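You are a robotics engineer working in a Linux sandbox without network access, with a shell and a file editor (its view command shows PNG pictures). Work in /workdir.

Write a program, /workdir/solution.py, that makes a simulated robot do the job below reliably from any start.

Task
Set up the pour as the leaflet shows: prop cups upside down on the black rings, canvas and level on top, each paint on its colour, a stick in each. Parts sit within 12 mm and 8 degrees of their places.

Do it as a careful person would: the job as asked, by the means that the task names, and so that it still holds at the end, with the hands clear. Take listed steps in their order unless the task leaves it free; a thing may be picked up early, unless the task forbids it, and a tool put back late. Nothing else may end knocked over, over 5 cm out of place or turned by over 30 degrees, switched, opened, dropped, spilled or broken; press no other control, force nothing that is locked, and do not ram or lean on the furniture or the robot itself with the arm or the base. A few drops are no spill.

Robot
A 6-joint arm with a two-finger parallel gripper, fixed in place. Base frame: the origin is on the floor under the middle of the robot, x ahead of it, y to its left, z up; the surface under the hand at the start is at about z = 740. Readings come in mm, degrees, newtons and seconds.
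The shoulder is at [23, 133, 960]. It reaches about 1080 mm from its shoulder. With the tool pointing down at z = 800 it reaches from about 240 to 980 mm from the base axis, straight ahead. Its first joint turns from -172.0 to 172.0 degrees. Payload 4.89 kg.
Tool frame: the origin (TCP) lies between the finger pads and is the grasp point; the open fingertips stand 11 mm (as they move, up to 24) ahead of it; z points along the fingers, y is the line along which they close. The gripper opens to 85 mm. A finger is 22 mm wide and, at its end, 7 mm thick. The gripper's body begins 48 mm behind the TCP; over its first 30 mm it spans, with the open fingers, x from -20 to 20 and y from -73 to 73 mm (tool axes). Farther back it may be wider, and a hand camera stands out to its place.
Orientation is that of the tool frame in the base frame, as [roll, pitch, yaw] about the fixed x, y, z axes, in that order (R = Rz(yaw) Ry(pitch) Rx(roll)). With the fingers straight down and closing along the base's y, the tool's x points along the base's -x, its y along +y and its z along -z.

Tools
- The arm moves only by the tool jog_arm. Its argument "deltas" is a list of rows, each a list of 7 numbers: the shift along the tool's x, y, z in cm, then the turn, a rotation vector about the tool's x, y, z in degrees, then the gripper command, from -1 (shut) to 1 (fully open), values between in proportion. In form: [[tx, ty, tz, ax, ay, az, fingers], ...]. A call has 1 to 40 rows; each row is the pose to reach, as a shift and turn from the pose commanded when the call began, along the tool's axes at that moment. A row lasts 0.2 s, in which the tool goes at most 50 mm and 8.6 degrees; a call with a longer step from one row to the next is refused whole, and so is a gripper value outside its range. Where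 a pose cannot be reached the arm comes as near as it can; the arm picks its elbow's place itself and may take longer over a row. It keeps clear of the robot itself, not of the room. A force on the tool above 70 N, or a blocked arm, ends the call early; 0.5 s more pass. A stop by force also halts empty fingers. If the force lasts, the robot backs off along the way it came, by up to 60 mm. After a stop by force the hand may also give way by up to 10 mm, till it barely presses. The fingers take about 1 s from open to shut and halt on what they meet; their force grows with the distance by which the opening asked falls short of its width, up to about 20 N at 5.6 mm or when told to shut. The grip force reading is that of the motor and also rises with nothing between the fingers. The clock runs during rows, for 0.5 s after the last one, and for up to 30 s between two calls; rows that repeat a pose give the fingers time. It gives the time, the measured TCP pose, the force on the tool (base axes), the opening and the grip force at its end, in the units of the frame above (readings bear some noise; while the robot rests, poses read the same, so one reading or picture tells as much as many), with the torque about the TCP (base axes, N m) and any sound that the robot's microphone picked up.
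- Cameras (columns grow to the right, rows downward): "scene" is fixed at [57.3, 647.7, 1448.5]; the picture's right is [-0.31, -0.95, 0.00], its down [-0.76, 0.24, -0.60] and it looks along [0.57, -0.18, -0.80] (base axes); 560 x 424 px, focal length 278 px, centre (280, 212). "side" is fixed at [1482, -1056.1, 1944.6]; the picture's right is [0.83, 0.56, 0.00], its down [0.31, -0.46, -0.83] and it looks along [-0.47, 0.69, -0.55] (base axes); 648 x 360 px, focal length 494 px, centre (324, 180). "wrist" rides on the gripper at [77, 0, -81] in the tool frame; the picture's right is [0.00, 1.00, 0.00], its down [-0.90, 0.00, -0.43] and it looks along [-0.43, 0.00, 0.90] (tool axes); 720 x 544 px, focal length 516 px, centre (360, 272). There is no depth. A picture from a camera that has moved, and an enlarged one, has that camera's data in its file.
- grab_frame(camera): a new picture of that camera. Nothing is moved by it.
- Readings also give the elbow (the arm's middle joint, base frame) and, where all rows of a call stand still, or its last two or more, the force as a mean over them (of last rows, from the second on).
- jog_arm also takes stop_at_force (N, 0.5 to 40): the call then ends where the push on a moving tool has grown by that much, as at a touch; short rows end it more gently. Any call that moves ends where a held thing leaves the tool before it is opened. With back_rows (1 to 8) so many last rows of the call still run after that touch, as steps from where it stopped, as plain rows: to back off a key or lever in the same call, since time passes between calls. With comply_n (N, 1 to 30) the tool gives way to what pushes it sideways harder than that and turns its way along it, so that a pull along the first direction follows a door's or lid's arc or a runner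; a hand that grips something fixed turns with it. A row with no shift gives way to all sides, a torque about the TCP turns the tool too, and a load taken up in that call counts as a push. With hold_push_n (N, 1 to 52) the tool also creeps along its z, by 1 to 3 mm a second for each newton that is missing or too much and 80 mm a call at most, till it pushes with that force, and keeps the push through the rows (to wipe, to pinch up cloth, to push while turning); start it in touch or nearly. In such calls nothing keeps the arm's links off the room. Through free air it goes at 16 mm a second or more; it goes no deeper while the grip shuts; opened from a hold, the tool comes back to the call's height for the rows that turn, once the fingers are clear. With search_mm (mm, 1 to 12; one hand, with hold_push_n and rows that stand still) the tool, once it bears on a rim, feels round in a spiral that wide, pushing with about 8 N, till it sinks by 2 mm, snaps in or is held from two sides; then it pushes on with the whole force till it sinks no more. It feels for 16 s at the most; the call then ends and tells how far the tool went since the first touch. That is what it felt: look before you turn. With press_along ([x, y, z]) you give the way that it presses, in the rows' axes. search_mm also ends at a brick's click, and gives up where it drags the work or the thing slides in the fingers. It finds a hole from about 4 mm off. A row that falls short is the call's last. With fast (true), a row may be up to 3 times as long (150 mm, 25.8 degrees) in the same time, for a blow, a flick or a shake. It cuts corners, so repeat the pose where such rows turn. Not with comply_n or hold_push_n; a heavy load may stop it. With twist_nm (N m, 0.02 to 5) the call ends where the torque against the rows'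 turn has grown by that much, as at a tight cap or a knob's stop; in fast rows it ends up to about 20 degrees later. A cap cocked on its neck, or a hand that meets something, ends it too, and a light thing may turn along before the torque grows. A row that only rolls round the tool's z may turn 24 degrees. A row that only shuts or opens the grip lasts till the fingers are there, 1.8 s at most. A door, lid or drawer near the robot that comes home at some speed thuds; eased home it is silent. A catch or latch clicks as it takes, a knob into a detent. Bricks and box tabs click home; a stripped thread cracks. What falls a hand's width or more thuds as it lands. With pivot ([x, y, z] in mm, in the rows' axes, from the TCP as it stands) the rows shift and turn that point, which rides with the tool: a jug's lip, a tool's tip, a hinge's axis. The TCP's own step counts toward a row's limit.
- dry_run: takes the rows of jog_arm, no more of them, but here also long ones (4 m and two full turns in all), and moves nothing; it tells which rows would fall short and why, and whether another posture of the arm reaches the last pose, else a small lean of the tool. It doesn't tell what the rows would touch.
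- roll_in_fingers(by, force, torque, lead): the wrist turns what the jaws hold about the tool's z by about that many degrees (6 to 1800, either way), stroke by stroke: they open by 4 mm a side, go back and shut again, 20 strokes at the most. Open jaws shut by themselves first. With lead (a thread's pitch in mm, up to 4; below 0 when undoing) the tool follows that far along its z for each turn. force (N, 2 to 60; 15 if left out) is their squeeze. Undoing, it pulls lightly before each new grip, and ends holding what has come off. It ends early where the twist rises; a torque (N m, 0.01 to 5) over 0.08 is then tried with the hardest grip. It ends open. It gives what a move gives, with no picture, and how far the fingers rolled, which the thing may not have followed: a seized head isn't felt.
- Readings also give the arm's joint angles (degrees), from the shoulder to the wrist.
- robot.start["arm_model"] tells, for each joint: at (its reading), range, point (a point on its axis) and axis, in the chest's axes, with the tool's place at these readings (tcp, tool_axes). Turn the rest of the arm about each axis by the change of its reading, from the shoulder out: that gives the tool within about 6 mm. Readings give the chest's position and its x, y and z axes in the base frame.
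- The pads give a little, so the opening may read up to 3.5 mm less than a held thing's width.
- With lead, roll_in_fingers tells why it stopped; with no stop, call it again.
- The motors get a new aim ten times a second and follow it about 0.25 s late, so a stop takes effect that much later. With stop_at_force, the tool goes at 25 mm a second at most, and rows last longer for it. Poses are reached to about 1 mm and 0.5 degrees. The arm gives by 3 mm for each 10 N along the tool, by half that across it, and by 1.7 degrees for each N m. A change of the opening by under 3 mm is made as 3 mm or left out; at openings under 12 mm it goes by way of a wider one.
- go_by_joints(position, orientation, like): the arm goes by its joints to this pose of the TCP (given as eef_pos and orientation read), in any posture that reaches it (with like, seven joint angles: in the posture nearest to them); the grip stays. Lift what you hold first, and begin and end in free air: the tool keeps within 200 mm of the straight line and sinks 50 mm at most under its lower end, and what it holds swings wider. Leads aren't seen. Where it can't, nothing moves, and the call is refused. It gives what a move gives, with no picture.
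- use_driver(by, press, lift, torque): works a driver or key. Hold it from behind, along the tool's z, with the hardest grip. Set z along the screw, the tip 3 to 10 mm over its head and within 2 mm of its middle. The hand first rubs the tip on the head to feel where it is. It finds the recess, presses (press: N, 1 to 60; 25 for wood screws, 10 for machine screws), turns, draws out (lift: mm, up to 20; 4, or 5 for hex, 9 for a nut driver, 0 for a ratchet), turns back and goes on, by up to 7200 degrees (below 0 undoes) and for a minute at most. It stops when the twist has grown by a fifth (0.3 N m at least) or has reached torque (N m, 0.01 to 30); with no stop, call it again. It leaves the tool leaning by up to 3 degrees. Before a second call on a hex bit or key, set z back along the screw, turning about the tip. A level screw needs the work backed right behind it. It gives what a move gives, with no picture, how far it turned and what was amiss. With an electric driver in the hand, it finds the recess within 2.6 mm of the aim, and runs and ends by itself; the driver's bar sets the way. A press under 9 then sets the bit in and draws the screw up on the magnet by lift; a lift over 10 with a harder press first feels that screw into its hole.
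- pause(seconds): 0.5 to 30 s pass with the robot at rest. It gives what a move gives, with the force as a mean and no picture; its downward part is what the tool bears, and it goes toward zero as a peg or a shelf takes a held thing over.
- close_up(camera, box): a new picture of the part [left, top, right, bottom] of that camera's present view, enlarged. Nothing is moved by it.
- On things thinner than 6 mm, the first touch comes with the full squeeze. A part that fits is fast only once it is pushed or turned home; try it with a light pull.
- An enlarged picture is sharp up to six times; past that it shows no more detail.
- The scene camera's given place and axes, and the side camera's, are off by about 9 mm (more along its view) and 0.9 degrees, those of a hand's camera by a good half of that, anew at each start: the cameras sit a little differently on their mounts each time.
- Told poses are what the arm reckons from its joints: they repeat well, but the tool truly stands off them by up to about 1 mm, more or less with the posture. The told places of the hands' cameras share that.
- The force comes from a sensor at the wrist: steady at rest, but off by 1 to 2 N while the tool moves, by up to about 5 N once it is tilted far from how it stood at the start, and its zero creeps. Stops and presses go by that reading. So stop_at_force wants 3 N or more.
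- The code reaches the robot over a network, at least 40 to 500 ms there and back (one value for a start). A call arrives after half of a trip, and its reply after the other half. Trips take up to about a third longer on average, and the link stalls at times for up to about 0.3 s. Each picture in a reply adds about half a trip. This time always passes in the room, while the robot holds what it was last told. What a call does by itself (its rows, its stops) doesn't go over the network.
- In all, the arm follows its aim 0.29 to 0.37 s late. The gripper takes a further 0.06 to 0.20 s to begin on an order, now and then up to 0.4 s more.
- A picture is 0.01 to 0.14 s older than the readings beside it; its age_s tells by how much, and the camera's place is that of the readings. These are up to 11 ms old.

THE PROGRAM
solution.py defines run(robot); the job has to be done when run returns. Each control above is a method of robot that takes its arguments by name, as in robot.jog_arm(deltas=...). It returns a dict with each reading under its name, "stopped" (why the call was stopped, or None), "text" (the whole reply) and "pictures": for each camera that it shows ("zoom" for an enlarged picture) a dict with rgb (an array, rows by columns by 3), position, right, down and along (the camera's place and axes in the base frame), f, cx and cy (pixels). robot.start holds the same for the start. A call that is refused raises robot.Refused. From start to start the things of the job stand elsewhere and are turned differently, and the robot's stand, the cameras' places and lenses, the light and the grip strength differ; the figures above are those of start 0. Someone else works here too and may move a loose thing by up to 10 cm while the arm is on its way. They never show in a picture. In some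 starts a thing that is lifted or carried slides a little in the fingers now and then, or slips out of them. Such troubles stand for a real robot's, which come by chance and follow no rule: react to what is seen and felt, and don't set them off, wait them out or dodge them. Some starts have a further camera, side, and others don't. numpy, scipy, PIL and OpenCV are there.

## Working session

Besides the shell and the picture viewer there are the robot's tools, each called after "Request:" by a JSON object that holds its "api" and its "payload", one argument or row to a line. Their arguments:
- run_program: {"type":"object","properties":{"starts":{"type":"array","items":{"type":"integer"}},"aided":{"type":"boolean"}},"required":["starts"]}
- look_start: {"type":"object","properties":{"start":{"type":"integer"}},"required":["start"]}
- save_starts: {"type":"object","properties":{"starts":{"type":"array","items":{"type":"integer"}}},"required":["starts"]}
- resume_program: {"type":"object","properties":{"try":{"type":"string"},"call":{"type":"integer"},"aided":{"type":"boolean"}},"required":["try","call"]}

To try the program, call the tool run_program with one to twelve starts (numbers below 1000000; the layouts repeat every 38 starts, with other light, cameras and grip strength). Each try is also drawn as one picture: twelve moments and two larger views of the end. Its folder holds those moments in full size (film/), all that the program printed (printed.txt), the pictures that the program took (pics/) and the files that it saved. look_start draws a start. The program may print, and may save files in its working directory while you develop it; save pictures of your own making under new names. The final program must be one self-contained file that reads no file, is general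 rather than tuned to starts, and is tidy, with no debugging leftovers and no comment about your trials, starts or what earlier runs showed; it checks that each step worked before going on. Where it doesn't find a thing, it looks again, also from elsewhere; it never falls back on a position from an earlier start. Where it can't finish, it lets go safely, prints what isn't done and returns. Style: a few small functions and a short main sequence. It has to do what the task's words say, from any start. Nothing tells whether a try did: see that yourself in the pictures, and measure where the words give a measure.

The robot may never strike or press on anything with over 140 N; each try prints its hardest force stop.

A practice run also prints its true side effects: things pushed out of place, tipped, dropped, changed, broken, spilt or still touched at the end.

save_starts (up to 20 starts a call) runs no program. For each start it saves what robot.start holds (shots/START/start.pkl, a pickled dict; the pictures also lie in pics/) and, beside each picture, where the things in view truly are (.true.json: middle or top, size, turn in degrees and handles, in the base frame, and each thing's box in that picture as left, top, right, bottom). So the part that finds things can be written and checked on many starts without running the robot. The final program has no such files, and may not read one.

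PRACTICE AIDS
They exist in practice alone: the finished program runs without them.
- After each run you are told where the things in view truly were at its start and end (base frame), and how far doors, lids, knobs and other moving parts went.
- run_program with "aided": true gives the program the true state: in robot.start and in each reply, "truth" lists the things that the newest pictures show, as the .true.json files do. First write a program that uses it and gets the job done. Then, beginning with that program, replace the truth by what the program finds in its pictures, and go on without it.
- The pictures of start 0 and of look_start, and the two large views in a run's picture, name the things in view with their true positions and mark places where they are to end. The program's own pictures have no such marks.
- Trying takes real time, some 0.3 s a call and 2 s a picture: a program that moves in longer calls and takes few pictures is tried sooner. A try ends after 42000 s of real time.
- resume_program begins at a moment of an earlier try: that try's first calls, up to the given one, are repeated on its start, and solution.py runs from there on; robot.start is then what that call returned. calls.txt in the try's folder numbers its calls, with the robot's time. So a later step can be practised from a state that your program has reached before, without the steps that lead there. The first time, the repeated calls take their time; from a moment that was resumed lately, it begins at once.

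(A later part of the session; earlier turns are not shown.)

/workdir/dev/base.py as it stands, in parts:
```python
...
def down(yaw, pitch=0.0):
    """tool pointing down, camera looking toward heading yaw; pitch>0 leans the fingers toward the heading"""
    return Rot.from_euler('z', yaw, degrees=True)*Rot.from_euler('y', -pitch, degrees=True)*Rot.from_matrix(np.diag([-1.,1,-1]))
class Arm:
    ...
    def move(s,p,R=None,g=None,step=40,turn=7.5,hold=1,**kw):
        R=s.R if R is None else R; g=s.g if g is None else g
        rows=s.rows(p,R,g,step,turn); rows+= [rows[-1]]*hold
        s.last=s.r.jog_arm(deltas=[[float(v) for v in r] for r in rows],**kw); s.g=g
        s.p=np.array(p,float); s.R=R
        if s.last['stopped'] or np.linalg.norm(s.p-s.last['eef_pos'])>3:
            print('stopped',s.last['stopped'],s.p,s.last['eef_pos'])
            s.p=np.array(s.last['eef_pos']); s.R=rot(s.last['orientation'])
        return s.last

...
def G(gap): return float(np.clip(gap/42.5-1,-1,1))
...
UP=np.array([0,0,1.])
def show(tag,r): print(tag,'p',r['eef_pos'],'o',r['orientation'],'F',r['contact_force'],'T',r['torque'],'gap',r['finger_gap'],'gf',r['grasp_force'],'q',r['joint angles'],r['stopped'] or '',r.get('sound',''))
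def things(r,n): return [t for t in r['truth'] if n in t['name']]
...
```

```bash
cd /workdir && sed -e 's/ o \[[^]]*\]//; s/ q \[[^]]*\]//; s/ T \[[^]]*\]//' runs/007_start0/printed.txt | grep -v -E '^(chest|elbow|joint|orient|torque|contact_f|eef)' | cut -c1-250
```

```text
   truth [('empty pr', [352.0, 653.0, 768.0], -44.0, 180), ('empty pr', [269.0, 738.0, 768.0], -51.0, 180), ('empty pr', [441.0, 739.0, 768.0], -45.0, 180), ('empty pr', [407.0, 865.0, 768.0], -79.0, 180)]
at p [352.3, 653.0, 792.7] F [0.0, 0.6, 0.3] gap 62.6 gf 0.1  
grip 48 p [352.3, 653.0, 792.7] F [0.0, -0.1, 0.2] gap 48.3 gf 0.0  
  wait p [352.3, 653.0, 792.7] F [0.1, 0.0, 0.2] gap 48.3 gf 0.1  
grip 45 p [352.3, 653.0, 792.7] F [0.0, 0.2, 0.4] gap 45.2 gf 0.1  
  wait p [352.3, 653.0, 792.7] F [0.0, 0.0, 0.2] gap 45.2 gf 0.0  
grip 42 p [352.3, 652.9, 792.9] F [-0.1, 0.2, 0.2] gap 45.9 gf 0.0  
  wait p [352.3, 652.9, 792.9] F [-0.1, 0.3, 0.5] gap 42.8 gf 1.1  
stopped stopped in row 1: the held thing left the tool; the commanded pose is now the measured one [352. 653. 793.] [352.3, 652.8, 793.1]
grip 39 p [352.3, 652.8, 793.1] F [0.0, 0.2, 0.1] gap 46.2 gf 0.7 stopped in row 1: the held thing left the tool; the commanded pose is now the measured one 
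  wait p [352.4, 652.9, 793.3] F [0.0, 0.4, 0.5] gap 39.4 gf 2.3  
grip 36 p [352.4, 652.8, 793.5] F [-0.3, 0.0, 2.7] gap 37.7 gf 4.7  
  wait p [352.4, 652.8, 793.5] F [-0.1, 0.1, 2.7] gap 37.7 gf 3.9  
grip 33 p [352.4, 652.8, 793.7] F [0.2, -0.2, 2.5] gap 35.7 gf 7.5  
  wait p [352.4, 652.8, 793.7] F [-0.3, 0.4, 2.5] gap 35.7 gf 6.3  
t: 23.3
mean force: [-0.19, 0.05, 2.26]
finger_gap: 35.7
grasp_force: 7.5
lift p [352.6, 652.9, 795.9] F [0.0, 0.2, -0.4] gap 35.7 gf 6.5  
lift p [352.6, 652.9, 798.7] F [-0.3, 0.3, -0.1] gap 35.7 gf 6.7  
lift p [352.4, 652.6, 804.8] F [0.0, 0.2, -0.5] gap 35.7 gf 7.1  
lift p [352.5, 652.5, 817.9] F [-0.1, 0.0, -0.3] gap 35.7 gf 6.6  
lift p [352.4, 652.6, 842.4] F [-0.3, 0.1, -0.6] gap 35.7 gf 6.7  
   truth [('empty pr', [352.0, 653.0, 817.0], -45.0, 180), ('empty pr', [269.0, 738.0, 768.0], -51.0, 180), ('empty pr', [441.0, 739.0, 768.0], -45.0, 180), ('empty pr', [407.0, 865.0, 768.0], -79.0, 180)]
touch p [352.5, 652.9, 798.0] F [-0.2, -0.1, 0.0] gap 35.7 gf 7.3  
stopped stopped in row 7: the force on the tool changed by as much as was asked; the commanded pose now lies on the row's line, as far along as the tool got [352. 653. 788.] [352.4, 652.9, 793.9]
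touch p [352.4, 652.9, 793.9] F [-0.7, 0.1, 0.5] gap 35.7 gf 7.1 stopped in row 7: the force on the tool changed by as much as was asked; the commanded pose now lies on the row's line, as far along as the tool got 
open p [352.4, 652.9, 793.9] F [-0.3, -0.1, 0.5] gap 58.5 gf 0.0  
   truth [('empty pr', [352.0, 653.0, 768.0], -45.0, 180), ('empty pr', [269.0, 738.0, 768.0], -51.0, 180), ('empty pr', [441.0, 739.0, 768.0], -45.0, 180), ('empty pr', [407.0, 865.0, 768.0], -79.0, 180)]
at p [268.9, 737.9, 792.8] F [0.1, 0.3, 0.5] gap 62.6 gf 0.0  
grip 0 p [268.9, 738.1, 794.0] F [0.2, -0.8, 3.1] gap 29.9 gf 16.5  
  wait p [269.0, 738.1, 794.2] F [0.1, -0.1, 3.1] gap 25.2 gf 15.4  
t: 46.9
mean force: [-0.14, -0.16, 1.81]
finger_gap: 29.9
grasp_force: 16.5
heard: crack
lift p [268.8, 738.1, 795.6] F [-0.1, -0.3, -0.2] gap 22.1 gf 16.9  
lift p [268.8, 738.3, 798.8] F [-0.3, -0.1, -0.3] gap 21.8 gf 15.6  
lift p [269.0, 738.0, 805.0] F [0.0, -0.1, -0.5] gap 20.4 gf 17.6  
lift p [268.8, 737.8, 817.8] F [0.0, -0.1, -0.5] gap 20.1 gf 17.1  
lift p [268.9, 737.9, 842.7] F [0.0, 0.2, -0.2] gap 20.1 gf 16.3  
   truth [('empty pr', [352.0, 653.0, 768.0], -45.0, 180), ('empty pr', [269.0, 738.0, 817.0], -53.0, 180), ('empty pr', [441.0, 739.0, 768.0], -45.0, 180), ('empty pr', [407.0, 865.0, 768.0], -79.0, 180)]
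touch p [268.8, 738.1, 797.8] F [-0.2, -0.2, 0.3] gap 20.1 gf 16.1  
stopped stopped in row 7: the force on the tool changed by as much as was asked; the commanded pose now lies on the row's line, as far along as the tool got [269. 738. 788.] [268.9, 738.0, 793.9]
touch p [268.9, 738.0, 793.9] F [0.0, 0.1, 0.6] gap 20.1 gf 17.1 stopped in row 7: the force on the tool changed by as much as was asked; the commanded pose now lies on the row's line, as far along as the tool got 
open p [268.9, 738.0, 793.9] F [-0.1, 0.2, 0.4] gap 58.5 gf 0.1  
   truth [('empty pr', [352.0, 653.0, 768.0], -45.0, 180), ('empty pr', [269.0, 738.0, 768.0], -53.0, 180), ('empty pr', [441.0, 739.0, 768.0], -45.0, 180), ('empty pr', [407.0, 865.0, 768.0], -79.0, 180)]
at p [440.9, 739.9, 780.7] F [0.0, 0.0, 0.3] gap 62.6 gf 0.1  
grip 50 p [440.9, 739.8, 780.6] F [0.1, -0.2, 0.2] gap 50.3 gf 0.0  
  wait p [440.9, 739.8, 780.6] F [-0.1, -0.2, 0.0] gap 50.3 gf 0.1  
grip 44 p [440.9, 739.9, 781.1] F [-0.2, 0.2, 1.3] gap 43.2 gf 3.6  
  wait p [440.9, 739.8, 781.2] F [0.0, 0.1, 1.4] gap 42.8 gf 3.0  
grip 40 p [440.9, 739.8, 781.2] F [-0.2, 0.0, 2.8] gap 41.5 gf 4.9  
  wait p [440.9, 739.8, 781.2] F [-0.3, -0.1, 2.6] gap 41.5 gf 5.0  
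grip 36 p [441.0, 739.5, 781.4] F [-0.5, 0.3, 3.0] gap 38.8 gf 7.4  
  wait p [441.0, 739.5, 781.4] F [0.3, -0.4, 2.9] gap 38.8 gf 7.6  
t: 77.8
mean force: [-0.23, -0.11, 2.79]
finger_gap: 38.8
grasp_force: 7.4
lift p [441.0, 739.5, 783.0] F [0.2, 0.0, 0.4] gap 38.4 gf 6.6  
lift p [441.0, 739.5, 786.4] F [0.2, -0.1, -0.6] gap 38.4 gf 6.7  
lift p [441.1, 739.5, 792.5] F [-0.3, 0.2, -0.5] gap 38.4 gf 7.2  
lift p [441.0, 739.7, 805.7] F [-0.4, -0.4, -0.4] gap 38.4 gf 6.8  
lift p [441.1, 739.6, 830.3] F [-0.2, -0.2, -0.5] gap 38.4 gf 6.8  
   truth [('empty pr', [352.0, 653.0, 768.0], -45.0, 180), ('empty pr', [269.0, 738.0, 768.0], -53.0, 180), ('empty pr', [441.0, 740.0, 817.0], -46.0, 180), ('empty pr', [407.0, 865.0, 768.0], -79.0, 180)]
touch p [441.2, 739.6, 785.6] F [-0.1, 0.1, 0.3] gap 38.4 gf 6.8  
stopped stopped in row 7: the force on the tool changed by as much as was asked; the commanded pose now lies on the row's line, as far along as the tool got [441. 739. 775.] [441.4, 739.6, 781.4]
touch p [441.4, 739.6, 781.4] F [-0.2, 0.0, 0.2] gap 38.4 gf 7.1 stopped in row 7: the force on the tool changed by as much as was asked; the commanded pose now lies on the row's line, as far along as the tool got 
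open p [441.4, 739.6, 781.4] F [-0.1, 0.2, 0.2] gap 58.1 gf 0.0  
```

```bash
cd /workdir && sed -i "s/^def show.*/def show(tag,r): print(tag,'p',r['eef_pos'],'F',r['contact_force'],'gap',r['finger_gap'],'gf',r['grasp_force'],(r['stopped'] or '')[:50],r.get('heard',''))/" dev/base.py && sed -i "s/            print('stopped',s.last\['stopped'\],s.p,s.last\['eef_pos'\])/            if not s.last['stopped']: print('short',s.p,s.last['eef_pos'])/" dev/base.py && cat dev/base.py > solution.py; cat >> solution.py <<'E'

def run(robot):
    a=Arm(robot); S=robot.start
    r=a.move([420,550,1000],down(45,0))
    P=sorted(things(S,'prop'),key=lambda t:np.hypot(*t['centre'][:2])); Q=sorted(things(S,'banded'),key=lambda t:np.hypot(*t['centre'][:2]))
    for c,n,z,op,trials,ramp in ((P[0],'prop',793,62,(37,35.5,34),(31,28,25,22,19,16)),(Q[0],'banded',790,70,(50,48,46,44),(41,38,35,32,29,26))):
        p=np.array(c['centre'])*[1,1,0]; h=np.degrees(np.arctan2(p[1],p[0]))
        a.move(a.p*[1,1,0]+UP*1000)
        a.move(p+UP*1000,down(h),G(op))
        a.move(p+UP*880)
        t=things(robot.grab_frame(camera='wrist'),n); p=min((np.array(x['centre'])*[1,1,0] for x in t),key=lambda x:np.linalg.norm(x-p))
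        for sq in trials:
            a.move(p+UP*z,step=20)
            r=a.move(a.p,g=G(sq),hold=0); show('grip %d'%sq,r)
            show('  wait',robot.pause(seconds=0.6))
            show('  lift',a.move(p+UP*(z+60),step=10))
            r=robot.grab_frame(camera='wrist'); print('  ',[(t['centre'],t['tilt']) for t in things(r,n) if np.linalg.norm(np.array(t['centre'][:2])-p[:2])<30])
            a.move(p+UP*(z+5),step=10)
            show('  touch',a.move(p+UP*(z-5),step=1,stop_at_force=3))
            if sq!=trials[-1]: a.move(a.p,g=G(op),hold=1)
        for sq in ramp:
            show('ramp %d'%sq,a.move(a.p,g=G(sq),hold=0)); show('  wait',robot.pause(seconds=2))
        a.move(a.p,g=G(op),hold=1)
        a.move(p+UP*900,step=20)
E
```

```text
(no output)
```

Request:
{"api": "run_program", "payload": {
  "starts": [3,5],
  "aided": true
}}

```text
start 3: the program ran to its end; ended at 167 s after 91 calls; force stops 0; side effects: pour prop1 broken; pour cup teal broken; picture: runs/008_start3/film.png
truly, at the start (base frame, mm): marked pouring tray middle [467.0, 388.0, 746.0], turned -50.0 degrees; empty prop cup middle [345.0, 661.0, 768.0], turned -64.0 degrees; empty prop cup middle [249.0, 764.0, 768.0], turned -64.0 degrees; empty prop cup middle [435.0, 695.0, 768.0], turned -36.0 degrees; empty prop cup middle [383.0, 774.0, 768.0], turned -31.0 degrees; oblong blank canvas middle [199.0, 593.0, 788.0], turned -53.0 degrees; pocket level middle [738.0, 384.0, 754.0], turned 114.0 degrees; pink banded cup middle [690.0, 64.0, 768.0], turned 175.0 degrees; short stir stick middle [763.0, 273.0, 803.0], turned -43.0 degrees; blue banded cup middle [799.0, 89.0, 768.0], turned 119.0 degrees; short stir stick middle [792.0, 246.0,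 803.0], turned -43.0 degrees; purple banded cup middle [694.0, 206.0, 768.0], turned -97.0 degrees; short stir stick middle [819.0, 221.0, 803.0], turned 137.0 degrees; teal banded cup middle [602.0, 120.0, 768.0], turned -120.0 degrees; short stir stick middle [848.0, 194.0, 803.0], turned 137.0 degrees; stick holder middle [806.0, 234.0, 758.0], turned -43.0 degrees
truly, at the end (base frame, mm): marked pouring tray middle [467.0, 388.0, 746.0], turned -50.0 degrees; empty prop cup middle [344.0, 661.0, 768.0], turned -66.0 degrees; empty prop cup middle [249.0, 764.0, 768.0], turned -64.0 degrees; empty prop cup middle [435.0, 695.0, 768.0], turned -36.0 degrees; empty prop cup middle [383.0, 774.0, 768.0], turned -31.0 degrees; oblong blank canvas middle [199.0, 593.0, 788.0], turned -53.0 degrees; pocket level middle [738.0, 384.0, 754.0], turned 114.0 degrees; pink banded cup middle [690.0, 64.0, 768.0], turned 175.0 degrees; blue banded cup middle [799.0, 89.0, 768.0], turned 119.0 degrees; purple banded cup middle [694.0, 206.0, 768.0], turned -97.0 degrees; teal banded cup middle [602.0, 120.0, 768.0], turned -117.0 degrees; short stir stick middle [848.0, 194.0, 803.0], turned 137.0 degrees; stick holder middle [806.0, 234.0, 758.0], turned -43.0 degrees
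p 23.2 gf 15.2  
  wait p [344.6, 660.9, 793.7] F [-0.4, -0.6, 2.8] gap 23.2 gf 15.1  
ramp 16 p [344.7, 661.0, 793.8] F [-0.7, -0.1, 2.7] gap 23.2 gf 30.8  
  wait p [344.7, 661.1, 793.8] F [-0.5, -0.1, 2.5] gap 23.2 gf 30.8  
grip 50 p [602.9, 120.5, 792.7] F [-0.2, -0.1, 1.9] gap 50.4 gf 2.9  
  wait p [602.9, 120.5, 792.6] F [0.0, 0.0, 1.7] gap 50.4 gf 2.7  
  lift p [602.2, 120.6, 851.9] F [-0.2, 0.2, -0.5] gap 49.9 gf 2.3  
   [([601.0, 120.0, 828.0], 0)]
  touch p [602.8, 120.4, 788.2] F [-0.1, -0.2, 2.7] gap 49.9 gf 2.9 stopped in row 11: the held thing left the tool; t 
grip 48 p [601.6, 120.1, 790.7] F [0.1, 0.3, 2.0] gap 49.2 gf 3.4  
  wait p [601.6, 120.1, 790.6] F [0.1, 0.3, 2.0] gap 49.6 gf 3.1  
  lift p [601.9, 119.9, 850.3] F [-0.6, -0.3, -0.5] gap 49.2 gf 2.9  
   [([602.0, 120.0, 828.0], 0)]
  touch p [602.3, 119.8, 789.8] F [-0.2, 0.2, 0.0] gap 49.2 gf 3.1 stopped in row 9: the force on the tool changed by 
grip 46 p [601.5, 120.3, 790.7] F [-0.5, 0.4, 0.2] gap 47.5 gf 4.9  
  wait p [601.5, 120.3, 790.7] F [-0.4, 0.5, 0.7] gap 47.5 gf 4.7  
  lift p [601.6, 120.4, 850.1] F [0.0, 0.2, -1.0] gap 47.5 gf 4.6  
   [([602.0, 121.0, 828.0], 0)]
  touch p [601.7, 120.3, 790.7] F [-0.1, 0.3, 0.3] gap 47.5 gf 4.7 stopped in row 7: the force on the tool changed by 
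grip 44 p [601.9, 120.3, 791.0] F [-0.2, 0.2, 2.1] gap 46.0 gf 5.8  
  wait p [601.9, 120.3, 791.0] F [0.8, -0.2, 2.3] gap 46.0 gf 7.0  
  lift p [601.9, 119.9, 850.0] F [-0.2, -0.1, -0.9] gap 46.0 gf 7.2  
   [([602.0, 121.0, 827.0], 0)]
  touch p [601.8, 120.4, 790.7] F [-0.6, -0.1, 0.5] gap 46.0 gf 7.1 stopped in row 6: the force on the tool changed by 
ramp 41 p [601.8, 120.4, 791.1] F [-0.7, -0.2, 1.4] gap 43.6 gf 11.3  
  wait p [601.8, 120.4, 791.1] F [-0.7, -0.3, 1.5] gap 43.9 gf 11.3  
ramp 38 p [601.8, 120.4, 791.6] F [-0.5, -0.3, 1.3] gap 41.2 gf 12.8  
  wait p [601.8, 120.4, 791.6] F [-0.7, -0.2, 1.0] gap 41.2 gf 13.1  
ramp 35 p [601.8, 120.4, 791.9] F [0.0, 0.1, 2.9] gap 38.9 gf 15.3  crack
  wait p [601.8, 120.4, 791.9] F [-1.2, 0.1, 3.6] gap 38.9 gf 15.6  
ramp 32 p [601.6, 120.3, 792.1] F [-0.7, 0.3, 3.8] gap 36.4 gf 15.8  
  wait p [601.5, 120.3, 792.0] F [-0.7, -0.1, 3.9] gap 36.4 gf 15.7  
ramp 29 p [601.9, 120.2, 792.3] F [-0.6, -0.1, 5.0] gap 34.0 gf 19.4  
  wait p [602.0, 120.2, 792.3] F [0.1, 0.0, 5.2] gap 34.0 gf 18.8  
ramp 26 p [602.0, 120.2, 792.4] F [0.0, -0.1, 5.0] gap 31.9 gf 19.6  
  wait p [602.0, 120.2, 792.4] F [-1.3, 0.1, 6.0] gap 31.9 gf 19.5

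start 5: the program ran to its end; ended at 184 s after 91 calls; force stops 0; side effects: pour prop2 broken; pour cup blue broken; picture: runs/008_start5/film.png
truly, at the start (base frame, mm): marked pouring tray middle [430.0, 435.0, 746.0], turned -45.0 degrees; empty prop cup middle [439.0, 716.0, 768.0], turned -77.0 degrees; empty prop cup middle [270.0, 734.0, 768.0], turned -79.0 degrees; empty prop cup middle [359.0, 765.0, 768.0], turned -53.0 degrees; empty prop cup middle [386.0, 864.0, 768.0], turned -21.0 degrees; oblong blank canvas middle [189.0, 594.0, 788.0], turned -42.0 degrees; pocket level middle [617.0, 529.0, 754.0], turned 72.0 degrees; pink banded cup middle [670.0, 97.0, 768.0], turned 122.0 degrees; short stir stick middle [745.0, 261.0, 803.0], turned -39.0 degrees; blue banded cup middle [591.0, 160.0, 768.0], turned 164.0 degrees; short stir stick middle [776.0, 236.0, 803.0], turned -39.0 degrees; purple banded cup middle [698.0, 189.0, 768.0], turned -120.0 degrees; short stir stick middle [804.0, 213.0, 803.0], turned 141.0 degrees; teal banded cup middle [775.0, 57.0, 768.0], turned 148.0 degrees; short stir stick middle [835.0, 187.0, 803.0], turned 141.0 degrees; stick holder middle [790.0, 224.0, 758.0], turned -39.0 degrees
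truly, at the end (base frame, mm): marked pouring tray middle [430.0, 435.0, 746.0], turned -45.0 degrees; empty prop cup middle [439.0, 716.0, 768.0], turned -77.0 degrees; empty prop cup middle [270.0, 735.0, 768.0], turned -84.0 degrees; empty prop cup middle [359.0, 765.0, 768.0], turned -53.0 degrees; empty prop cup middle [386.0, 864.0, 768.0], turned -21.0 degrees; oblong blank canvas middle [189.0, 594.0, 788.0], turned -42.0 degrees; pocket level middle [617.0, 529.0, 754.0], turned 72.0 degrees; pink banded cup middle [670.0, 97.0, 768.0], turned 122.0 degrees; short stir stick middle [745.0, 261.0, 803.0], turned -39.0 degrees; blue banded cup middle [590.0, 159.0, 768.0], turned 167.0 degrees; purple banded cup middle [698.0, 189.0, 768.0], turned -120.0 degrees; teal banded cup middle [775.0, 57.0, 768.0], turned 148.0 degrees; stick holder middle [790.0, 224.0, 758.0], turned -39.0 degrees
.4, -0.3, 1.2] gap 22.4 gf 13.5  
  wait p [269.8, 733.4, 793.9] F [-0.4, -0.1, 0.9] gap 22.4 gf 13.5  
ramp 16 p [269.8, 733.4, 793.9] F [-0.1, -0.6, 3.3] gap 22.0 gf 29.4  
  wait p [269.8, 733.4, 793.9] F [0.0, 0.0, 3.4] gap 22.0 gf 29.2  
grip 50 p [591.3, 160.5, 791.1] F [0.0, 0.2, 2.2] gap 50.4 gf 3.0  
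  wait p [591.3, 160.5, 791.1] F [0.1, 0.4, 2.4] gap 50.4 gf 2.9  
  lift p [591.0, 160.1, 851.0] F [0.1, 0.1, 0.1] gap 50.4 gf 2.7  
   [([590.0, 160.0, 828.0], 0)]
  touch p [591.5, 160.2, 790.0] F [0.3, 0.3, 0.6] gap 50.4 gf 2.3 stopped in row 9: the force on the tool changed by 
grip 48 p [590.6, 160.4, 791.0] F [0.5, 0.1, 2.6] gap 49.6 gf 3.5  
  wait p [590.5, 160.4, 791.0] F [0.7, 0.1, 3.0] gap 49.6 gf 3.7  
  lift p [590.7, 159.9, 850.3] F [0.0, -0.1, -0.3] gap 49.6 gf 3.3  
   [([591.0, 160.0, 828.0], 0)]
  touch p [591.0, 159.6, 789.8] F [0.0, 0.0, 0.4] gap 49.2 gf 2.8 stopped in row 9: the force on the tool changed by 
grip 46 p [590.1, 160.1, 791.4] F [0.2, 0.2, 1.1] gap 47.7 gf 5.5  
  wait p [590.1, 160.1, 791.4] F [-0.1, -0.3, 1.3] gap 47.7 gf 5.6  
  lift p [590.2, 160.0, 850.7] F [-0.3, -0.3, 0.0] gap 47.7 gf 5.7  
   [([590.0, 160.0, 827.0], 0)]
  touch p [590.6, 160.4, 791.1] F [-0.2, -0.1, 0.7] gap 47.7 gf 4.6 stopped in row 8: the force on the tool changed by 
grip 44 p [591.6, 160.2, 791.6] F [-0.8, 0.1, 3.6] gap 46.4 gf 7.2  
  wait p [591.6, 160.2, 791.6] F [-1.0, 0.0, 3.5] gap 46.4 gf 7.2  
  lift p [590.8, 159.9, 850.5] F [0.1, 0.1, -0.1] gap 46.4 gf 7.3  
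   [([590.0, 160.0, 827.0], 0)]
  touch p [591.5, 159.7, 791.4] F [0.1, 0.1, 1.0] gap 46.4 gf 6.9 stopped in row 6: the force on the tool changed by 
ramp 41 p [591.5, 159.7, 791.7] F [-0.5, 0.1, 2.0] gap 44.5 gf 11.1  
  wait p [591.5, 159.7, 791.7] F [-0.1, 0.3, 2.0] gap 44.5 gf 11.3  
ramp 38 p [591.5, 159.6, 792.2] F [-0.4, 0.3, 4.2] gap 42.0 gf 12.4  crack
  wait p [591.5, 159.6, 792.2] F [-0.7, 0.4, 4.5] gap 41.6 gf 11.7  
ramp 35 p [591.5, 159.6, 792.5] F [-0.5, 0.3, 4.4] gap 38.8 gf 12.7  
  wait p [591.5, 159.6, 792.5] F [-0.4, 0.4, 4.8] gap 38.8 gf 12.9  
ramp 32 p [591.4, 159.7, 792.8] F [-0.3, 0.3, 4.6] gap 36.5 gf 14.5  
  wait p [591.4, 159.7, 792.8] F [0.3, 0.1, 3.4] gap 36.5 gf 14.4  
ramp 29 p [591.4, 159.7, 793.1] F [-0.9, 0.3, 6.8] gap 34.0 gf 18.7  
  wait p [591.5, 159.7, 793.1] F [-1.1, 0.2, 7.2] gap 34.0 gf 18.8  
ramp 26 p [591.5, 159.7, 793.2] F [-1.0, 0.2, 7.0] gap 31.9 gf 19.2  
  wait p [591.5, 159.7, 793.2] F [-1.1, 0.1, 7.0] gap 31.9 gf 19.2
```

```bash
cd /workdir && for f in runs/00[89]_start[35]/printed.txt; do echo $f; sed -e 's/ p \[[^,]*,[^,]*,/ z/' $f| cut -c1-150; done
```

```text
runs/008_start3/printed.txt
grip 37 z 793.3] F [-0.2, 0.4, 0.5] gap 37.9 gf 4.4  
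  wait z 793.3] F [-0.3, 0.2, 0.5] gap 37.9 gf 4.6  
  lift z 852.8] F [-0.2, 0.0, -0.1] gap 37.9 gf 4.2  
   [([344.0, 660.0, 828.0], 180)]
  touch z 793.1] F [0.2, 0.2, 0.0] gap 37.9 gf 5.2 stopped in row 8: the force on the tool changed by 
grip 35 z 793.6] F [0.3, -0.1, 2.6] gap 37.2 gf 5.7  
  wait z 793.6] F [-0.2, -0.3, 2.3] gap 37.2 gf 5.6  
  lift z 853.5] F [-0.2, 0.3, -0.8] gap 37.2 gf 5.6  
   [([344.0, 661.0, 828.0], 180)]
  touch z 793.7] F [0.3, 0.2, 0.4] gap 37.2 gf 5.7 stopped in row 8: the force on the tool changed by 
grip 34 z 793.3] F [0.2, -0.1, 0.2] gap 35.5 gf 8.4  
  wait z 793.3] F [0.1, 0.3, 0.1] gap 35.5 gf 7.6  
  lift z 853.1] F [-0.1, 0.1, -0.6] gap 35.5 gf 7.8  
   [([345.0, 661.0, 828.0], 180)]
  touch z 793.2] F [-0.1, 0.1, 0.4] gap 35.5 gf 8.0 stopped in row 8: the force on the tool changed by 
ramp 31 z 793.3] F [-0.3, 0.0, 0.2] gap 33.1 gf 9.1  crack
  wait z 793.3] F [-0.1, 0.1, 0.1] gap 33.1 gf 8.6  
ramp 28 z 793.4] F [0.2, -0.2, 0.2] gap 30.8 gf 11.8  
  wait z 793.4] F [-0.1, 0.0, 0.2] gap 30.8 gf 11.1  
ramp 25 z 793.7] F [-0.2, -0.2, 0.8] gap 28.1 gf 12.6  
  wait z 793.7] F [-0.2, -0.3, 0.6] gap 28.1 gf 12.6  
ramp 22 z 793.7] F [-0.8, -0.3, 2.6] gap 25.6 gf 14.0  
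  wait z 793.7] F [-0.2, -0.2, 2.5] gap 25.6 gf 14.3  
ramp 19 z 793.7] F [-0.3, -0.6, 2.5] gap 23.2 gf 15.2  
  wait z 793.7] F [-0.4, -0.6, 2.8] gap 23.2 gf 15.1  
ramp 16 z 793.8] F [-0.7, -0.1, 2.7] gap 23.2 gf 30.8  
  wait z 793.8] F [-0.5, -0.1, 2.5] gap 23.2 gf 30.8  
grip 50 z 792.7] F [-0.2, -0.1, 1.9] gap 50.4 gf 2.9  
  wait z 792.6] F [0.0, 0.0, 1.7] gap 50.4 gf 2.7  
  lift z 851.9] F [-0.2, 0.2, -0.5] gap 49.9 gf 2.3  
   [([601.0, 120.0, 828.0], 0)]
  touch z 788.2] F [-0.1, -0.2, 2.7] gap 49.9 gf 2.9 stopped in row 11: the held thing left the tool; t 
grip 48 z 790.7] F [0.1, 0.3, 2.0] gap 49.2 gf 3.4  
  wait z 790.6] F [0.1, 0.3, 2.0] gap 49.6 gf 3.1  
  lift z 850.3] F [-0.6, -0.3, -0.5] gap 49.2 gf 2.9  
   [([602.0, 120.0, 828.0], 0)]
  touch z 789.8] F [-0.2, 0.2, 0.0] gap 49.2 gf 3.1 stopped in row 9: the force on the tool changed by 
grip 46 z 790.7] F [-0.5, 0.4, 0.2] gap 47.5 gf 4.9  
  wait z 790.7] F [-0.4, 0.5, 0.7] gap 47.5 gf 4.7  
  lift z 850.1] F [0.0, 0.2, -1.0] gap 47.5 gf 4.6  
   [([602.0, 121.0, 828.0], 0)]
  touch z 790.7] F [-0.1, 0.3, 0.3] gap 47.5 gf 4.7 stopped in row 7: the force on the tool changed by 
grip 44 z 791.0] F [-0.2, 0.2, 2.1] gap 46.0 gf 5.8  
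  wait z 791.0] F [0.8, -0.2, 2.3] gap 46.0 gf 7.0  
  lift z 850.0] F [-0.2, -0.1, -0.9] gap 46.0 gf 7.2  
   [([602.0, 121.0, 827.0], 0)]
  touch z 790.7] F [-0.6, -0.1, 0.5] gap 46.0 gf 7.1 stopped in row 6: the force on the tool changed by 
ramp 41 z 791.1] F [-0.7, -0.2, 1.4] gap 43.6 gf 11.3  
  wait z 791.1] F [-0.7, -0.3, 1.5] gap 43.9 gf 11.3  
ramp 38 z 791.6] F [-0.5, -0.3, 1.3] gap 41.2 gf 12.8  
  wait z 791.6] F [-0.7, -0.2, 1.0] gap 41.2 gf 13.1  
ramp 35 z 791.9] F [0.0, 0.1, 2.9] gap 38.9 gf 15.3  crack
  wait z 791.9] F [-1.2, 0.1, 3.6] gap 38.9 gf 15.6  
ramp 32 z 792.1] F [-0.7, 0.3, 3.8] gap 36.4 gf 15.8  
  wait z 792.0] F [-0.7, -0.1, 3.9] gap 36.4 gf 15.7  
ramp 29 z 792.3] F [-0.6, -0.1, 5.0] gap 34.0 gf 19.4  
  wait z 792.3] F [0.1, 0.0, 5.2] gap 34.0 gf 18.8  
ramp 26 z 792.4] F [0.0, -0.1, 5.0] gap 31.9 gf 19.6  
  wait z 792.4] F [-1.3, 0.1, 6.0] gap 31.9 gf 19.5  
runs/008_start5/printed.txt
grip 37 z 792.3] F [-0.3, -0.4, 0.2] gap 38.0 gf 1.1 stopped in row 1: the held thing left the tool; th crack
  wait z 792.5] F [-0.4, -0.2, 0.3] gap 38.0 gf 1.7  
  lift z 853.3] F [-0.2, 0.1, -0.1] gap 38.0 gf 1.7  
   [([270.0, 734.0, 829.0], 180)]
  touch z 792.1] F [0.0, -0.3, 1.2] gap 35.1 gf 0.2 stopped in row 10: the force on the tool changed b 
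grip 35 z 793.3] F [0.1, 0.3, 1.5] gap 34.8 gf 5.8  
  wait z 793.3] F [0.2, 0.4, 1.7] gap 34.4 gf 4.4  
  lift z 853.1] F [0.0, -0.1, -0.1] gap 34.4 gf 5.0  
   [([270.0, 734.0, 828.0], 180)]
  touch z 793.3] F [0.0, 0.1, 1.0] gap 34.4 gf 4.3 stopped in row 8: the force on the tool changed by 
grip 34 z 793.7] F [0.0, 0.3, 3.2] gap 34.4 gf 4.1  
  wait z 793.7] F [0.1, 0.2, 3.2] gap 34.4 gf 4.3  
  lift z 853.1] F [-0.1, 0.1, -0.2] gap 34.4 gf 4.2  
   [([270.0, 734.0, 828.0], 180)]
  touch z 793.4] F [-0.1, -0.1, 1.0] gap 34.4 gf 4.3 stopped in row 7: the force on the tool changed by 
ramp 31 z 793.5] F [-0.1, 0.0, 0.9] gap 33.2 gf 6.5  
  wait z 793.5] F [-0.3, 0.1, 0.8] gap 33.2 gf 6.6  
ramp 28 z 793.8] F [0.0, -0.1, 1.4] gap 30.0 gf 10.0  
  wait z 793.8] F [0.0, -0.2, 1.7] gap 30.0 gf 9.5  
ramp 25 z 793.9] F [-0.1, -0.2, 0.9] gap 27.6 gf 14.4  
  wait z 793.9] F [-0.2, 0.0, 0.7] gap 27.6 gf 11.4  
ramp 22 z 793.9] F [0.1, -0.2, 2.9] gap 25.3 gf 14.2  
  wait z 793.9] F [0.0, -0.5, 3.7] gap 25.3 gf 13.9  
ramp 19 z 793.9] F [-0.4, -0.3, 1.2] gap 22.4 gf 13.5  
  wait z 793.9] F [-0.4, -0.1, 0.9] gap 22.4 gf 13.5  
ramp 16 z 793.9] F [-0.1, -0.6, 3.3] gap 22.0 gf 29.4  
  wait z 793.9] F [0.0, 0.0, 3.4] gap 22.0 gf 29.2  
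grip 50 z 791.1] F [0.0, 0.2, 2.2] gap 50.4 gf 3.0  
  wait z 791.1] F [0.1, 0.4, 2.4] gap 50.4 gf 2.9  
  lift z 851.0] F [0.1, 0.1, 0.1] gap 50.4 gf 2.7  
   [([590.0, 160.0, 828.0], 0)]
  touch z 790.0] F [0.3, 0.3, 0.6] gap 50.4 gf 2.3 stopped in row 9: the force on the tool changed by 
grip 48 z 791.0] F [0.5, 0.1, 2.6] gap 49.6 gf 3.5  
  wait z 791.0] F [0.7, 0.1, 3.0] gap 49.6 gf 3.7  
  lift z 850.3] F [0.0, -0.1, -0.3] gap 49.6 gf 3.3  
   [([591.0, 160.0, 828.0], 0)]
  touch z 789.8] F [0.0, 0.0, 0.4] gap 49.2 gf 2.8 stopped in row 9: the force on the tool changed by 
grip 46 z 791.4] F [0.2, 0.2, 1.1] gap 47.7 gf 5.5  
  wait z 791.4] F [-0.1, -0.3, 1.3] gap 47.7 gf 5.6  
  lift z 850.7] F [-0.3, -0.3, 0.0] gap 47.7 gf 5.7  
   [([590.0, 160.0, 827.0], 0)]
  touch z 791.1] F [-0.2, -0.1, 0.7] gap 47.7 gf 4.6 stopped in row 8: the force on the tool changed by 
grip 44 z 791.6] F [-0.8, 0.1, 3.6] gap 46.4 gf 7.2  
  wait z 791.6] F [-1.0, 0.0, 3.5] gap 46.4 gf 7.2  
  lift z 850.5] F [0.1, 0.1, -0.1] gap 46.4 gf 7.3  
   [([590.0, 160.0, 827.0], 0)]
  touch z 791.4] F [0.1, 0.1, 1.0] gap 46.4 gf 6.9 stopped in row 6: the force on the tool changed by 
ramp 41 z 791.7] F [-0.5, 0.1, 2.0] gap 44.5 gf 11.1  
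  wait z 791.7] F [-0.1, 0.3, 2.0] gap 44.5 gf 11.3  
ramp 38 z 792.2] F [-0.4, 0.3, 4.2] gap 42.0 gf 12.4  crack
  wait z 792.2] F [-0.7, 0.4, 4.5] gap 41.6 gf 11.7  
ramp 35 z 792.5] F [-0.5, 0.3, 4.4] gap 38.8 gf 12.7  
  wait z 792.5] F [-0.4, 0.4, 4.8] gap 38.8 gf 12.9  
ramp 32 z 792.8] F [-0.3, 0.3, 4.6] gap 36.5 gf 14.5  
  wait z 792.8] F [0.3, 0.1, 3.4] gap 36.5 gf 14.4  
ramp 29 z 793.1] F [-0.9, 0.3, 6.8] gap 34.0 gf 18.7  
  wait z 793.1] F [-1.1, 0.2, 7.2] gap 34.0 gf 18.8  
ramp 26 z 793.2] F [-1.0, 0.2, 7.0] gap 31.9 gf 19.2  
  wait z 793.2] F [-1.1, 0.1, 7.0] gap 31.9 gf 19.2  
```

```bash
cd /workdir && cat dev/base.py > solution.py; cat >> solution.py <<'E'

def run(robot):
    a=Arm(robot); S=robot.start
    r=a.move([420,550,1000],down(45,0))
    P=sorted(things(S,'prop'),key=lambda t:np.hypot(*t['centre'][:2]))
    plans=[(793,[47,44,41,38]),(793,[47,38]),(803,[44.5,41.4,38.3,35.2])]
    for c,(z,seq) in zip(P,plans):
        p=np.array(c['centre'])*[1,1,0]; h=np.degrees(np.arctan2(p[1],p[0]))
        a.move(p+UP*880,down(h),G(62))
        t=things(robot.grab_frame(camera='wrist'),'prop'); p=min((np.array(x['centre'])*[1,1,0] for x in t),key=lambda x:np.linalg.norm(x-p))
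        a.move(p+UP*880)
        a.move(p+UP*z,step=20)
        out=[]
        for k in range(6):
            t0=a.last['t']
            a.last=r=robot.jog_arm(deltas=[[0,0,0,0,0,0,G(s)] for s in seq]); r2=robot.pause(seconds=0.5)
            out.append('%.1f/%.1f>%.1f/%.1f%s%s'%(r['finger_gap'],r['grasp_force'],r2['finger_gap'],r2['grasp_force'],' LEFT' if r['stopped'] else '',' CRACK' if r.get('heard') or r2.get('heard') else ''))
            a.move(p+UP*z,g=G(60),hold=0)
        print(z,seq,'dt %.1f'%(r['t']-t0),' | '.join(out))
        a.move(p+UP*900,step=20)
E
```

```text
(no output)
```

Request:
{"api": "run_program", "payload": {
  "starts": [0,5,6,8],
  "aided": true
}}

```text
start 0: the program ran to its end; ended at 112 s after 70 calls; force stops 0; side effects: none; picture: runs/009_start0/film.png
truly, at the start (base frame, mm): marked pouring tray middle [480.0, 392.0, 746.0], turned -53.0 degrees; empty prop cup middle [352.0, 653.0, 768.0], turned -44.0 degrees; empty prop cup middle [269.0, 738.0, 768.0], turned -51.0 degrees; empty prop cup middle [441.0, 739.0, 768.0], turned -45.0 degrees; empty prop cup middle [407.0, 865.0, 768.0], turned -79.0 degrees; oblong blank canvas middle [248.0, 564.0, 788.0], turned -44.0 degrees; pocket level middle [652.0, 511.0, 754.0], turned 111.0 degrees; pink banded cup middle [930.0, 258.0, 768.0], turned -115.0 degrees; short stir stick middle [765.0, 282.0, 803.0], turned -45.0 degrees; blue banded cup middle [770.0, -38.0, 768.0], turned 178.0 degrees; short stir stick middle [793.0, 253.0, 803.0], turned -45.0 degrees; purple banded cup middle [849.0, 317.0, 768.0], turned -25.0 degrees; short stir stick middle [819.0, 227.0, 803.0], turned 135.0 degrees; teal banded cup middle [797.0, 124.0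, 768.0], turned 148.0 degrees; short stir stick middle [847.0, 199.0, 803.0], turned 135.0 degrees; stick holder middle [806.0, 240.0, 758.0], turned -45.0 degrees
truly, at the end (base frame, mm): marked pouring tray middle [480.0, 392.0, 746.0], turned -53.0 degrees; empty prop cup middle [352.0, 653.0, 768.0], turned -41.0 degrees; empty prop cup middle [270.0, 738.0, 768.0], turned -54.0 degrees; empty prop cup middle [443.0, 739.0, 768.0], turned -44.0 degrees; empty prop cup middle [407.0, 865.0, 768.0], turned -79.0 degrees; oblong blank canvas middle [248.0, 564.0, 788.0], turned -44.0 degrees; pocket level middle [652.0, 511.0, 754.0], turned 111.0 degrees; pink banded cup middle [930.0, 258.0, 768.0], turned -115.0 degrees; blue banded cup middle [770.0, -38.0, 768.0], turned 178.0 degrees; purple banded cup middle [849.0, 317.0, 768.0], turned -25.0 degrees; teal banded cup middle [797.0, 124.0, 768.0], turned 148.0 degrees; leaflet middle [774.0, 626.0, 873.0], turned -52.0 degrees
793 [47, 44, 41, 38] dt 1.7 35.7/13.5>38.8/4.8 | 40.5/4.7>41.1/0.1 LEFT | 40.5/4.9>47.9/0.0 LEFT | 37.1/4.1>36.7/3.4 | 40.8/1.5>34.3/10.6 LEFT | 35.7/14.6>38.8/2.4
793 [47, 38] dt 2.8 42.2/7.2>36.0/14.7 LEFT | 47.3/0.0>38.8/1.5 LEFT | 42.8/0.9>38.1/0.2 LEFT | 41.1/5.4>36.0/13.6 LEFT | 41.5/0.1>38.4/9.4 LEFT | 42.5/1.5>35.4/13.3 LEFT
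803 [44.5, 41.4, 38.3, 35.2] dt 2.8 38.4/0.8>36.4/2.9 | 36.4/6.2>45.2/0.0 LEFT | 33.7/16.0>36.4/4.8 | 33.7/16.2>36.0/4.6 | 33.7/15.3>36.0/3.3 | 40.8/1.3>32.6/0.1 LEFT
short [441. 739. 900.] [442.8, 735.9, 899.6]

start 5: the program ran to its end; ended at 128 s after 70 calls; force stops 0; side effects: pour prop1 broken; pour prop2 broken; pour prop3 broken; picture: runs/009_start5/film.png
truly, at the start (base frame, mm): marked pouring tray middle [430.0, 435.0, 746.0], turned -45.0 degrees; empty prop cup middle [439.0, 716.0, 768.0], turned -77.0 degrees; empty prop cup middle [270.0, 734.0, 768.0], turned -79.0 degrees; empty prop cup middle [359.0, 765.0, 768.0], turned -53.0 degrees; empty prop cup middle [386.0, 864.0, 768.0], turned -21.0 degrees; oblong blank canvas middle [189.0, 594.0, 788.0], turned -42.0 degrees; pocket level middle [617.0, 529.0, 754.0], turned 72.0 degrees; pink banded cup middle [670.0, 97.0, 768.0], turned 122.0 degrees; short stir stick middle [745.0, 261.0, 803.0], turned -39.0 degrees; blue banded cup middle [591.0, 160.0, 768.0], turned 164.0 degrees; short stir stick middle [776.0, 236.0, 803.0], turned -39.0 degrees; purple banded cup middle [698.0, 189.0, 768.0], turned -120.0 degrees; short stir stick middle [804.0, 213.0, 803.0], turned 141.0 degrees; teal banded cup middle [775.0, 57.0, 768.0], turned 148.0 degrees; short stir stick middle [835.0, 187.0, 803.0], turned 141.0 degrees; stick holder middle [790.0, 224.0, 758.0], turned -39.0 degrees
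truly, at the end (base frame, mm): marked pouring tray middle [430.0, 435.0, 746.0], turned -45.0 degrees; empty prop cup middle [439.0, 716.0, 768.0], turned -76.0 degrees; empty prop cup middle [270.0, 733.0, 768.0], turned -84.0 degrees; empty prop cup middle [359.0, 766.0, 768.0], turned -55.0 degrees; empty prop cup middle [386.0, 864.0, 768.0], turned -21.0 degrees; oblong blank canvas middle [189.0, 594.0, 788.0], turned -42.0 degrees; pocket level middle [617.0, 529.0, 754.0], turned 72.0 degrees; pink banded cup middle [670.0, 97.0, 768.0], turned 122.0 degrees; blue banded cup middle [591.0, 160.0, 768.0], turned 164.0 degrees; purple banded cup middle [698.0, 189.0, 768.0], turned -120.0 degrees; teal banded cup middle [775.0, 57.0, 768.0], turned 148.0 degrees; canvas rest block middle [189.0, 594.0, 760.0], turned -42.0 degrees; leaflet middle [683.0, 751.0, 873.0], turned -46.0 degrees
793 [47, 44, 41, 38] dt 3.0 38.8/3.6>38.8/3.5 | 33.6/15.4>38.8/1.3 CRACK | 39.1/1.5>39.1/1.4 LEFT | 38.0/2.2>38.0/2.2 | 38.0/2.1>38.0/1.7 | 39.5/3.2>37.2/2.6 LEFT
793 [47, 38] dt 1.7 38.8/3.6>38.8/3.3 | 39.5/3.2>39.1/3.5 | 38.8/4.2>38.8/4.2 | 39.5/5.3>38.4/1.9 LEFT CRACK | 40.1/7.0>38.8/1.5 LEFT | 38.8/2.0>38.8/1.8
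803 [44.5, 41.4, 38.3, 35.2] dt 2.4 37.2/0.2>35.1/2.1 LEFT CRACK | 36.9/4.5>35.9/1.4 LEFT | 34.4/15.7>33.6/20.5 | 36.9/4.1>34.8/2.8 LEFT | 35.1/2.1>34.8/1.9 | 34.4/14.5>35.9/1.8

start 6: the program ran to its end; ended at 106 s after 70 calls; force stops 0; side effects: none; picture: runs/009_start6/film.png
truly, at the start (base frame, mm): marked pouring tray middle [504.0, 372.0, 746.0], turned -41.0 degrees; empty prop cup middle [366.0, 627.0, 768.0], turned -49.0 degrees; empty prop cup middle [308.0, 681.0, 768.0], turned -47.0 degrees; empty prop cup middle [532.0, 697.0, 768.0], turned -17.0 degrees; empty prop cup middle [400.0, 820.0, 768.0], turned -66.0 degrees; oblong blank canvas middle [262.0, 530.0, 788.0], turned -37.0 degrees; pocket level middle [757.0, 455.0, 754.0], turned -21.0 degrees; pink banded cup middle [1006.0, 139.0, 768.0], turned 21.0 degrees; short stir stick middle [791.0, 239.0, 803.0], turned -44.0 degrees; blue banded cup middle [676.0, 132.0, 768.0], turned -151.0 degrees; short stir stick middle [820.0, 211.0, 803.0], turned -44.0 degrees; purple banded cup middle [732.0, 29.0, 768.0], turned -16.0 degrees; short stir stick middle [846.0, 185.0, 803.0], turned 136.0 degrees; teal banded cup middle [835.0, 315.0, 768.0], turned 178.0 degrees; short stir stick middle [875.0, 157.0, 803.0], turned 136.0 degrees; stick holder middle [833.0, 198.0, 758.0], turned -44.0 degrees
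truly, at the end (base frame, mm): marked pouring tray middle [504.0, 372.0, 746.0], turned -41.0 degrees; empty prop cup middle [366.0, 626.0, 768.0], turned -45.0 degrees; empty prop cup middle [308.0, 681.0, 768.0], turned -46.0 degrees; empty prop cup middle [532.0, 697.0, 768.0], turned -20.0 degrees; empty prop cup middle [400.0, 820.0, 768.0], turned -66.0 degrees; oblong blank canvas middle [262.0, 530.0, 788.0], turned -37.0 degrees; pocket level middle [757.0, 455.0, 754.0], turned -21.0 degrees; pink banded cup middle [1006.0, 139.0, 768.0], turned 21.0 degrees; blue banded cup middle [676.0, 132.0, 768.0], turned -151.0 degrees; purple banded cup middle [732.0, 29.0, 768.0], turned -16.0 degrees; teal banded cup middle [835.0, 315.0, 768.0], turned 178.0 degrees; canvas rest block middle [262.0, 530.0, 760.0], turned -37.0 degrees; leaflet middle [864.0, 572.0, 873.0], turned -44.0 degrees
793 [47, 44, 41, 38] dt 1.7 39.2/2.9>39.2/2.9 | 39.2/3.0>39.2/2.3 | 39.2/3.0>39.2/2.8 | 38.8/3.2>38.8/3.2 | 39.2/3.0>39.2/3.1 | 38.8/2.6>38.8/2.3
793 [47, 38] dt 1.8 39.2/4.0>39.2/3.7 | 39.2/3.4>39.2/3.9 | 39.2/3.0>39.2/2.7 | 39.2/3.1>39.2/3.1 | 39.2/3.4>39.2/3.4 | 39.2/3.3>39.2/3.2
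803 [44.5, 41.4, 38.3, 35.2] dt 2.7 36.4/3.3>36.4/3.3 | 36.4/2.8>36.4/3.1 | 36.4/3.7>36.4/3.5 | 36.0/4.1>36.0/3.6 | 36.0/4.0>36.0/3.5 | 36.4/2.9>36.4/3.6

start 8: the program ran to its end; ended at 120 s after 70 calls; force stops 0; side effects: pour prop1 broken; pour prop2 broken; pour prop3 broken; picture: runs/009_start8/film.png
truly, at the start (base frame, mm): marked pouring tray middle [379.0, 405.0, 746.0], turned -49.0 degrees; empty prop cup middle [245.0, 689.0, 768.0], turned -63.0 degrees; empty prop cup middle [152.0, 770.0, 768.0], turned -48.0 degrees; empty prop cup middle [360.0, 738.0, 768.0], turned -43.0 degrees; empty prop cup middle [295.0, 816.0, 768.0], turned -75.0 degrees; oblong blank canvas middle [128.0, 575.0, 788.0], turned -68.0 degrees; pocket level middle [456.0, 650.0, 754.0], turned -22.0 degrees; pink banded cup middle [672.0, 243.0, 768.0], turned 108.0 degrees; short stir stick middle [663.0, 421.0, 803.0], turned -37.0 degrees; blue banded cup middle [596.0, 131.0, 768.0], turned -1.0 degrees; short stir stick middle [695.0, 397.0, 803.0], turned -37.0 degrees; purple banded cup middle [799.0, 268.0, 768.0], turned 26.0 degrees; short stir stick middle [724.0, 375.0, 803.0], turned 143.0 degrees; teal banded cup middle [790.0, 143.0, 768.0], turned 153.0 degrees; short stir stick middle [756.0, 350.0, 803.0], turned 143.0 degrees; stick holder middle [710.0, 386.0, 758.0], turned -37.0 degrees
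truly, at the end (base frame, mm): marked pouring tray middle [379.0, 405.0, 746.0], turned -49.0 degrees; empty prop cup middle [245.0, 689.0, 768.0], turned -60.0 degrees; empty prop cup middle [152.0, 770.0, 768.0], turned -49.0 degrees; empty prop cup middle [360.0, 739.0, 768.0], turned -38.0 degrees; empty prop cup middle [295.0, 816.0, 768.0], turned -75.0 degrees; oblong blank canvas middle [128.0, 575.0, 788.0], turned -68.0 degrees; pocket level middle [456.0, 650.0, 754.0], turned -22.0 degrees; pink banded cup middle [672.0, 243.0, 768.0], turned 108.0 degrees; blue banded cup middle [596.0, 131.0, 768.0], turned -1.0 degrees; short stir stick middle [695.0, 397.0, 803.0], turned -37.0 degrees; purple banded cup middle [799.0, 268.0, 768.0], turned 26.0 degrees; short stir stick middle [724.0, 375.0, 803.0], turned 143.0 degrees; teal banded cup middle [790.0, 143.0, 768.0], turned 153.0 degrees; short stir stick middle [756.0, 350.0, 803.0], turned 143.0 degrees; leaflet middle [653.0, 740.0, 873.0], turned -50.0 degrees; canvas rest block middle [128.0, 575.0, 760.0], turned -68.0 degrees
793 [47, 44, 41, 38] dt 1.8 38.9/1.5>38.5/1.4 LEFT CRACK | 37.4/2.9>37.4/1.7 | 38.5/1.1>38.9/1.8 | 38.5/1.5>38.5/1.5 | 38.5/1.1>38.5/1.9 | 38.5/1.9>38.5/1.8
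793 [47, 38] dt 2.5 38.5/3.8>38.5/3.9 | 38.9/3.5>38.9/2.7 | 40.0/7.1>38.5/1.9 LEFT | 40.0/7.4>38.2/1.9 LEFT | 38.5/2.2>38.5/1.8 | 39.2/2.9>38.9/8.5 LEFT CRACK
803 [44.5, 41.4, 38.3, 35.2] dt 2.7 44.6/0.9>34.9/2.7 LEFT | 36.7/5.5>35.6/1.0 LEFT CRACK | 37.1/6.5>35.6/2.0 LEFT | 44.3/0.5>35.6/1.4 LEFT | 36.7/4.5>34.6/1.6 LEFT | 36.4/3.7>36.0/4.1 LEFT
```

```bash
cd /workdir && cat dev/base.py > solution.py; cat >> solution.py <<'E'

def run(robot):
    a=Arm(robot); S=robot.start
    r=a.move([420,550,1000],down(45,0))
    P=sorted(things(S,'prop'),key=lambda t:np.hypot(*t['centre'][:2]))
    plans=[(813,[42,33]),(781,[50,41.5]),(770,[54,44.5])]
    for c,(z,seq) in zip(P,plans):
        p=np.array(c['centre'])*[1,1,0]; h=np.degrees(np.arctan2(p[1],p[0]))
        a.move(p+UP*880,down(h),G(62))
        t=things(robot.grab_frame(camera='wrist'),'prop'); p=min((np.array(x['centre'])*[1,1,0] for x in t),key=lambda x:np.linalg.norm(x-p))
        a.move(p+UP*880)
        a.move(p+UP*z,step=20)
        out=[]
        for k in range(6):
            t0=a.last['t']
            a.last=r=robot.jog_arm(deltas=[[0,0,0,0,0,0,G(s)] for s in seq]); r2=robot.pause(seconds=0.5)
            out.append('%.1f/%.1f>%.1f/%.1f%s%s'%(r['finger_gap'],r['grasp_force'],r2['finger_gap'],r2['grasp_force'],' LEFT' if r['stopped'] else '',' CRACK' if r.get('heard') or r2.get('heard') else ''))
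            if k==0:
                for j in range(2): robot.grab_frame(camera='wrist')
            a.move(p+UP*z,g=G(60),hold=0)
        print(z,seq,'dt %.1f'%(r['t']-t0),' | '.join(out))
        a.move(p+UP*900,step=20)
E
```

```text
(no output)
```

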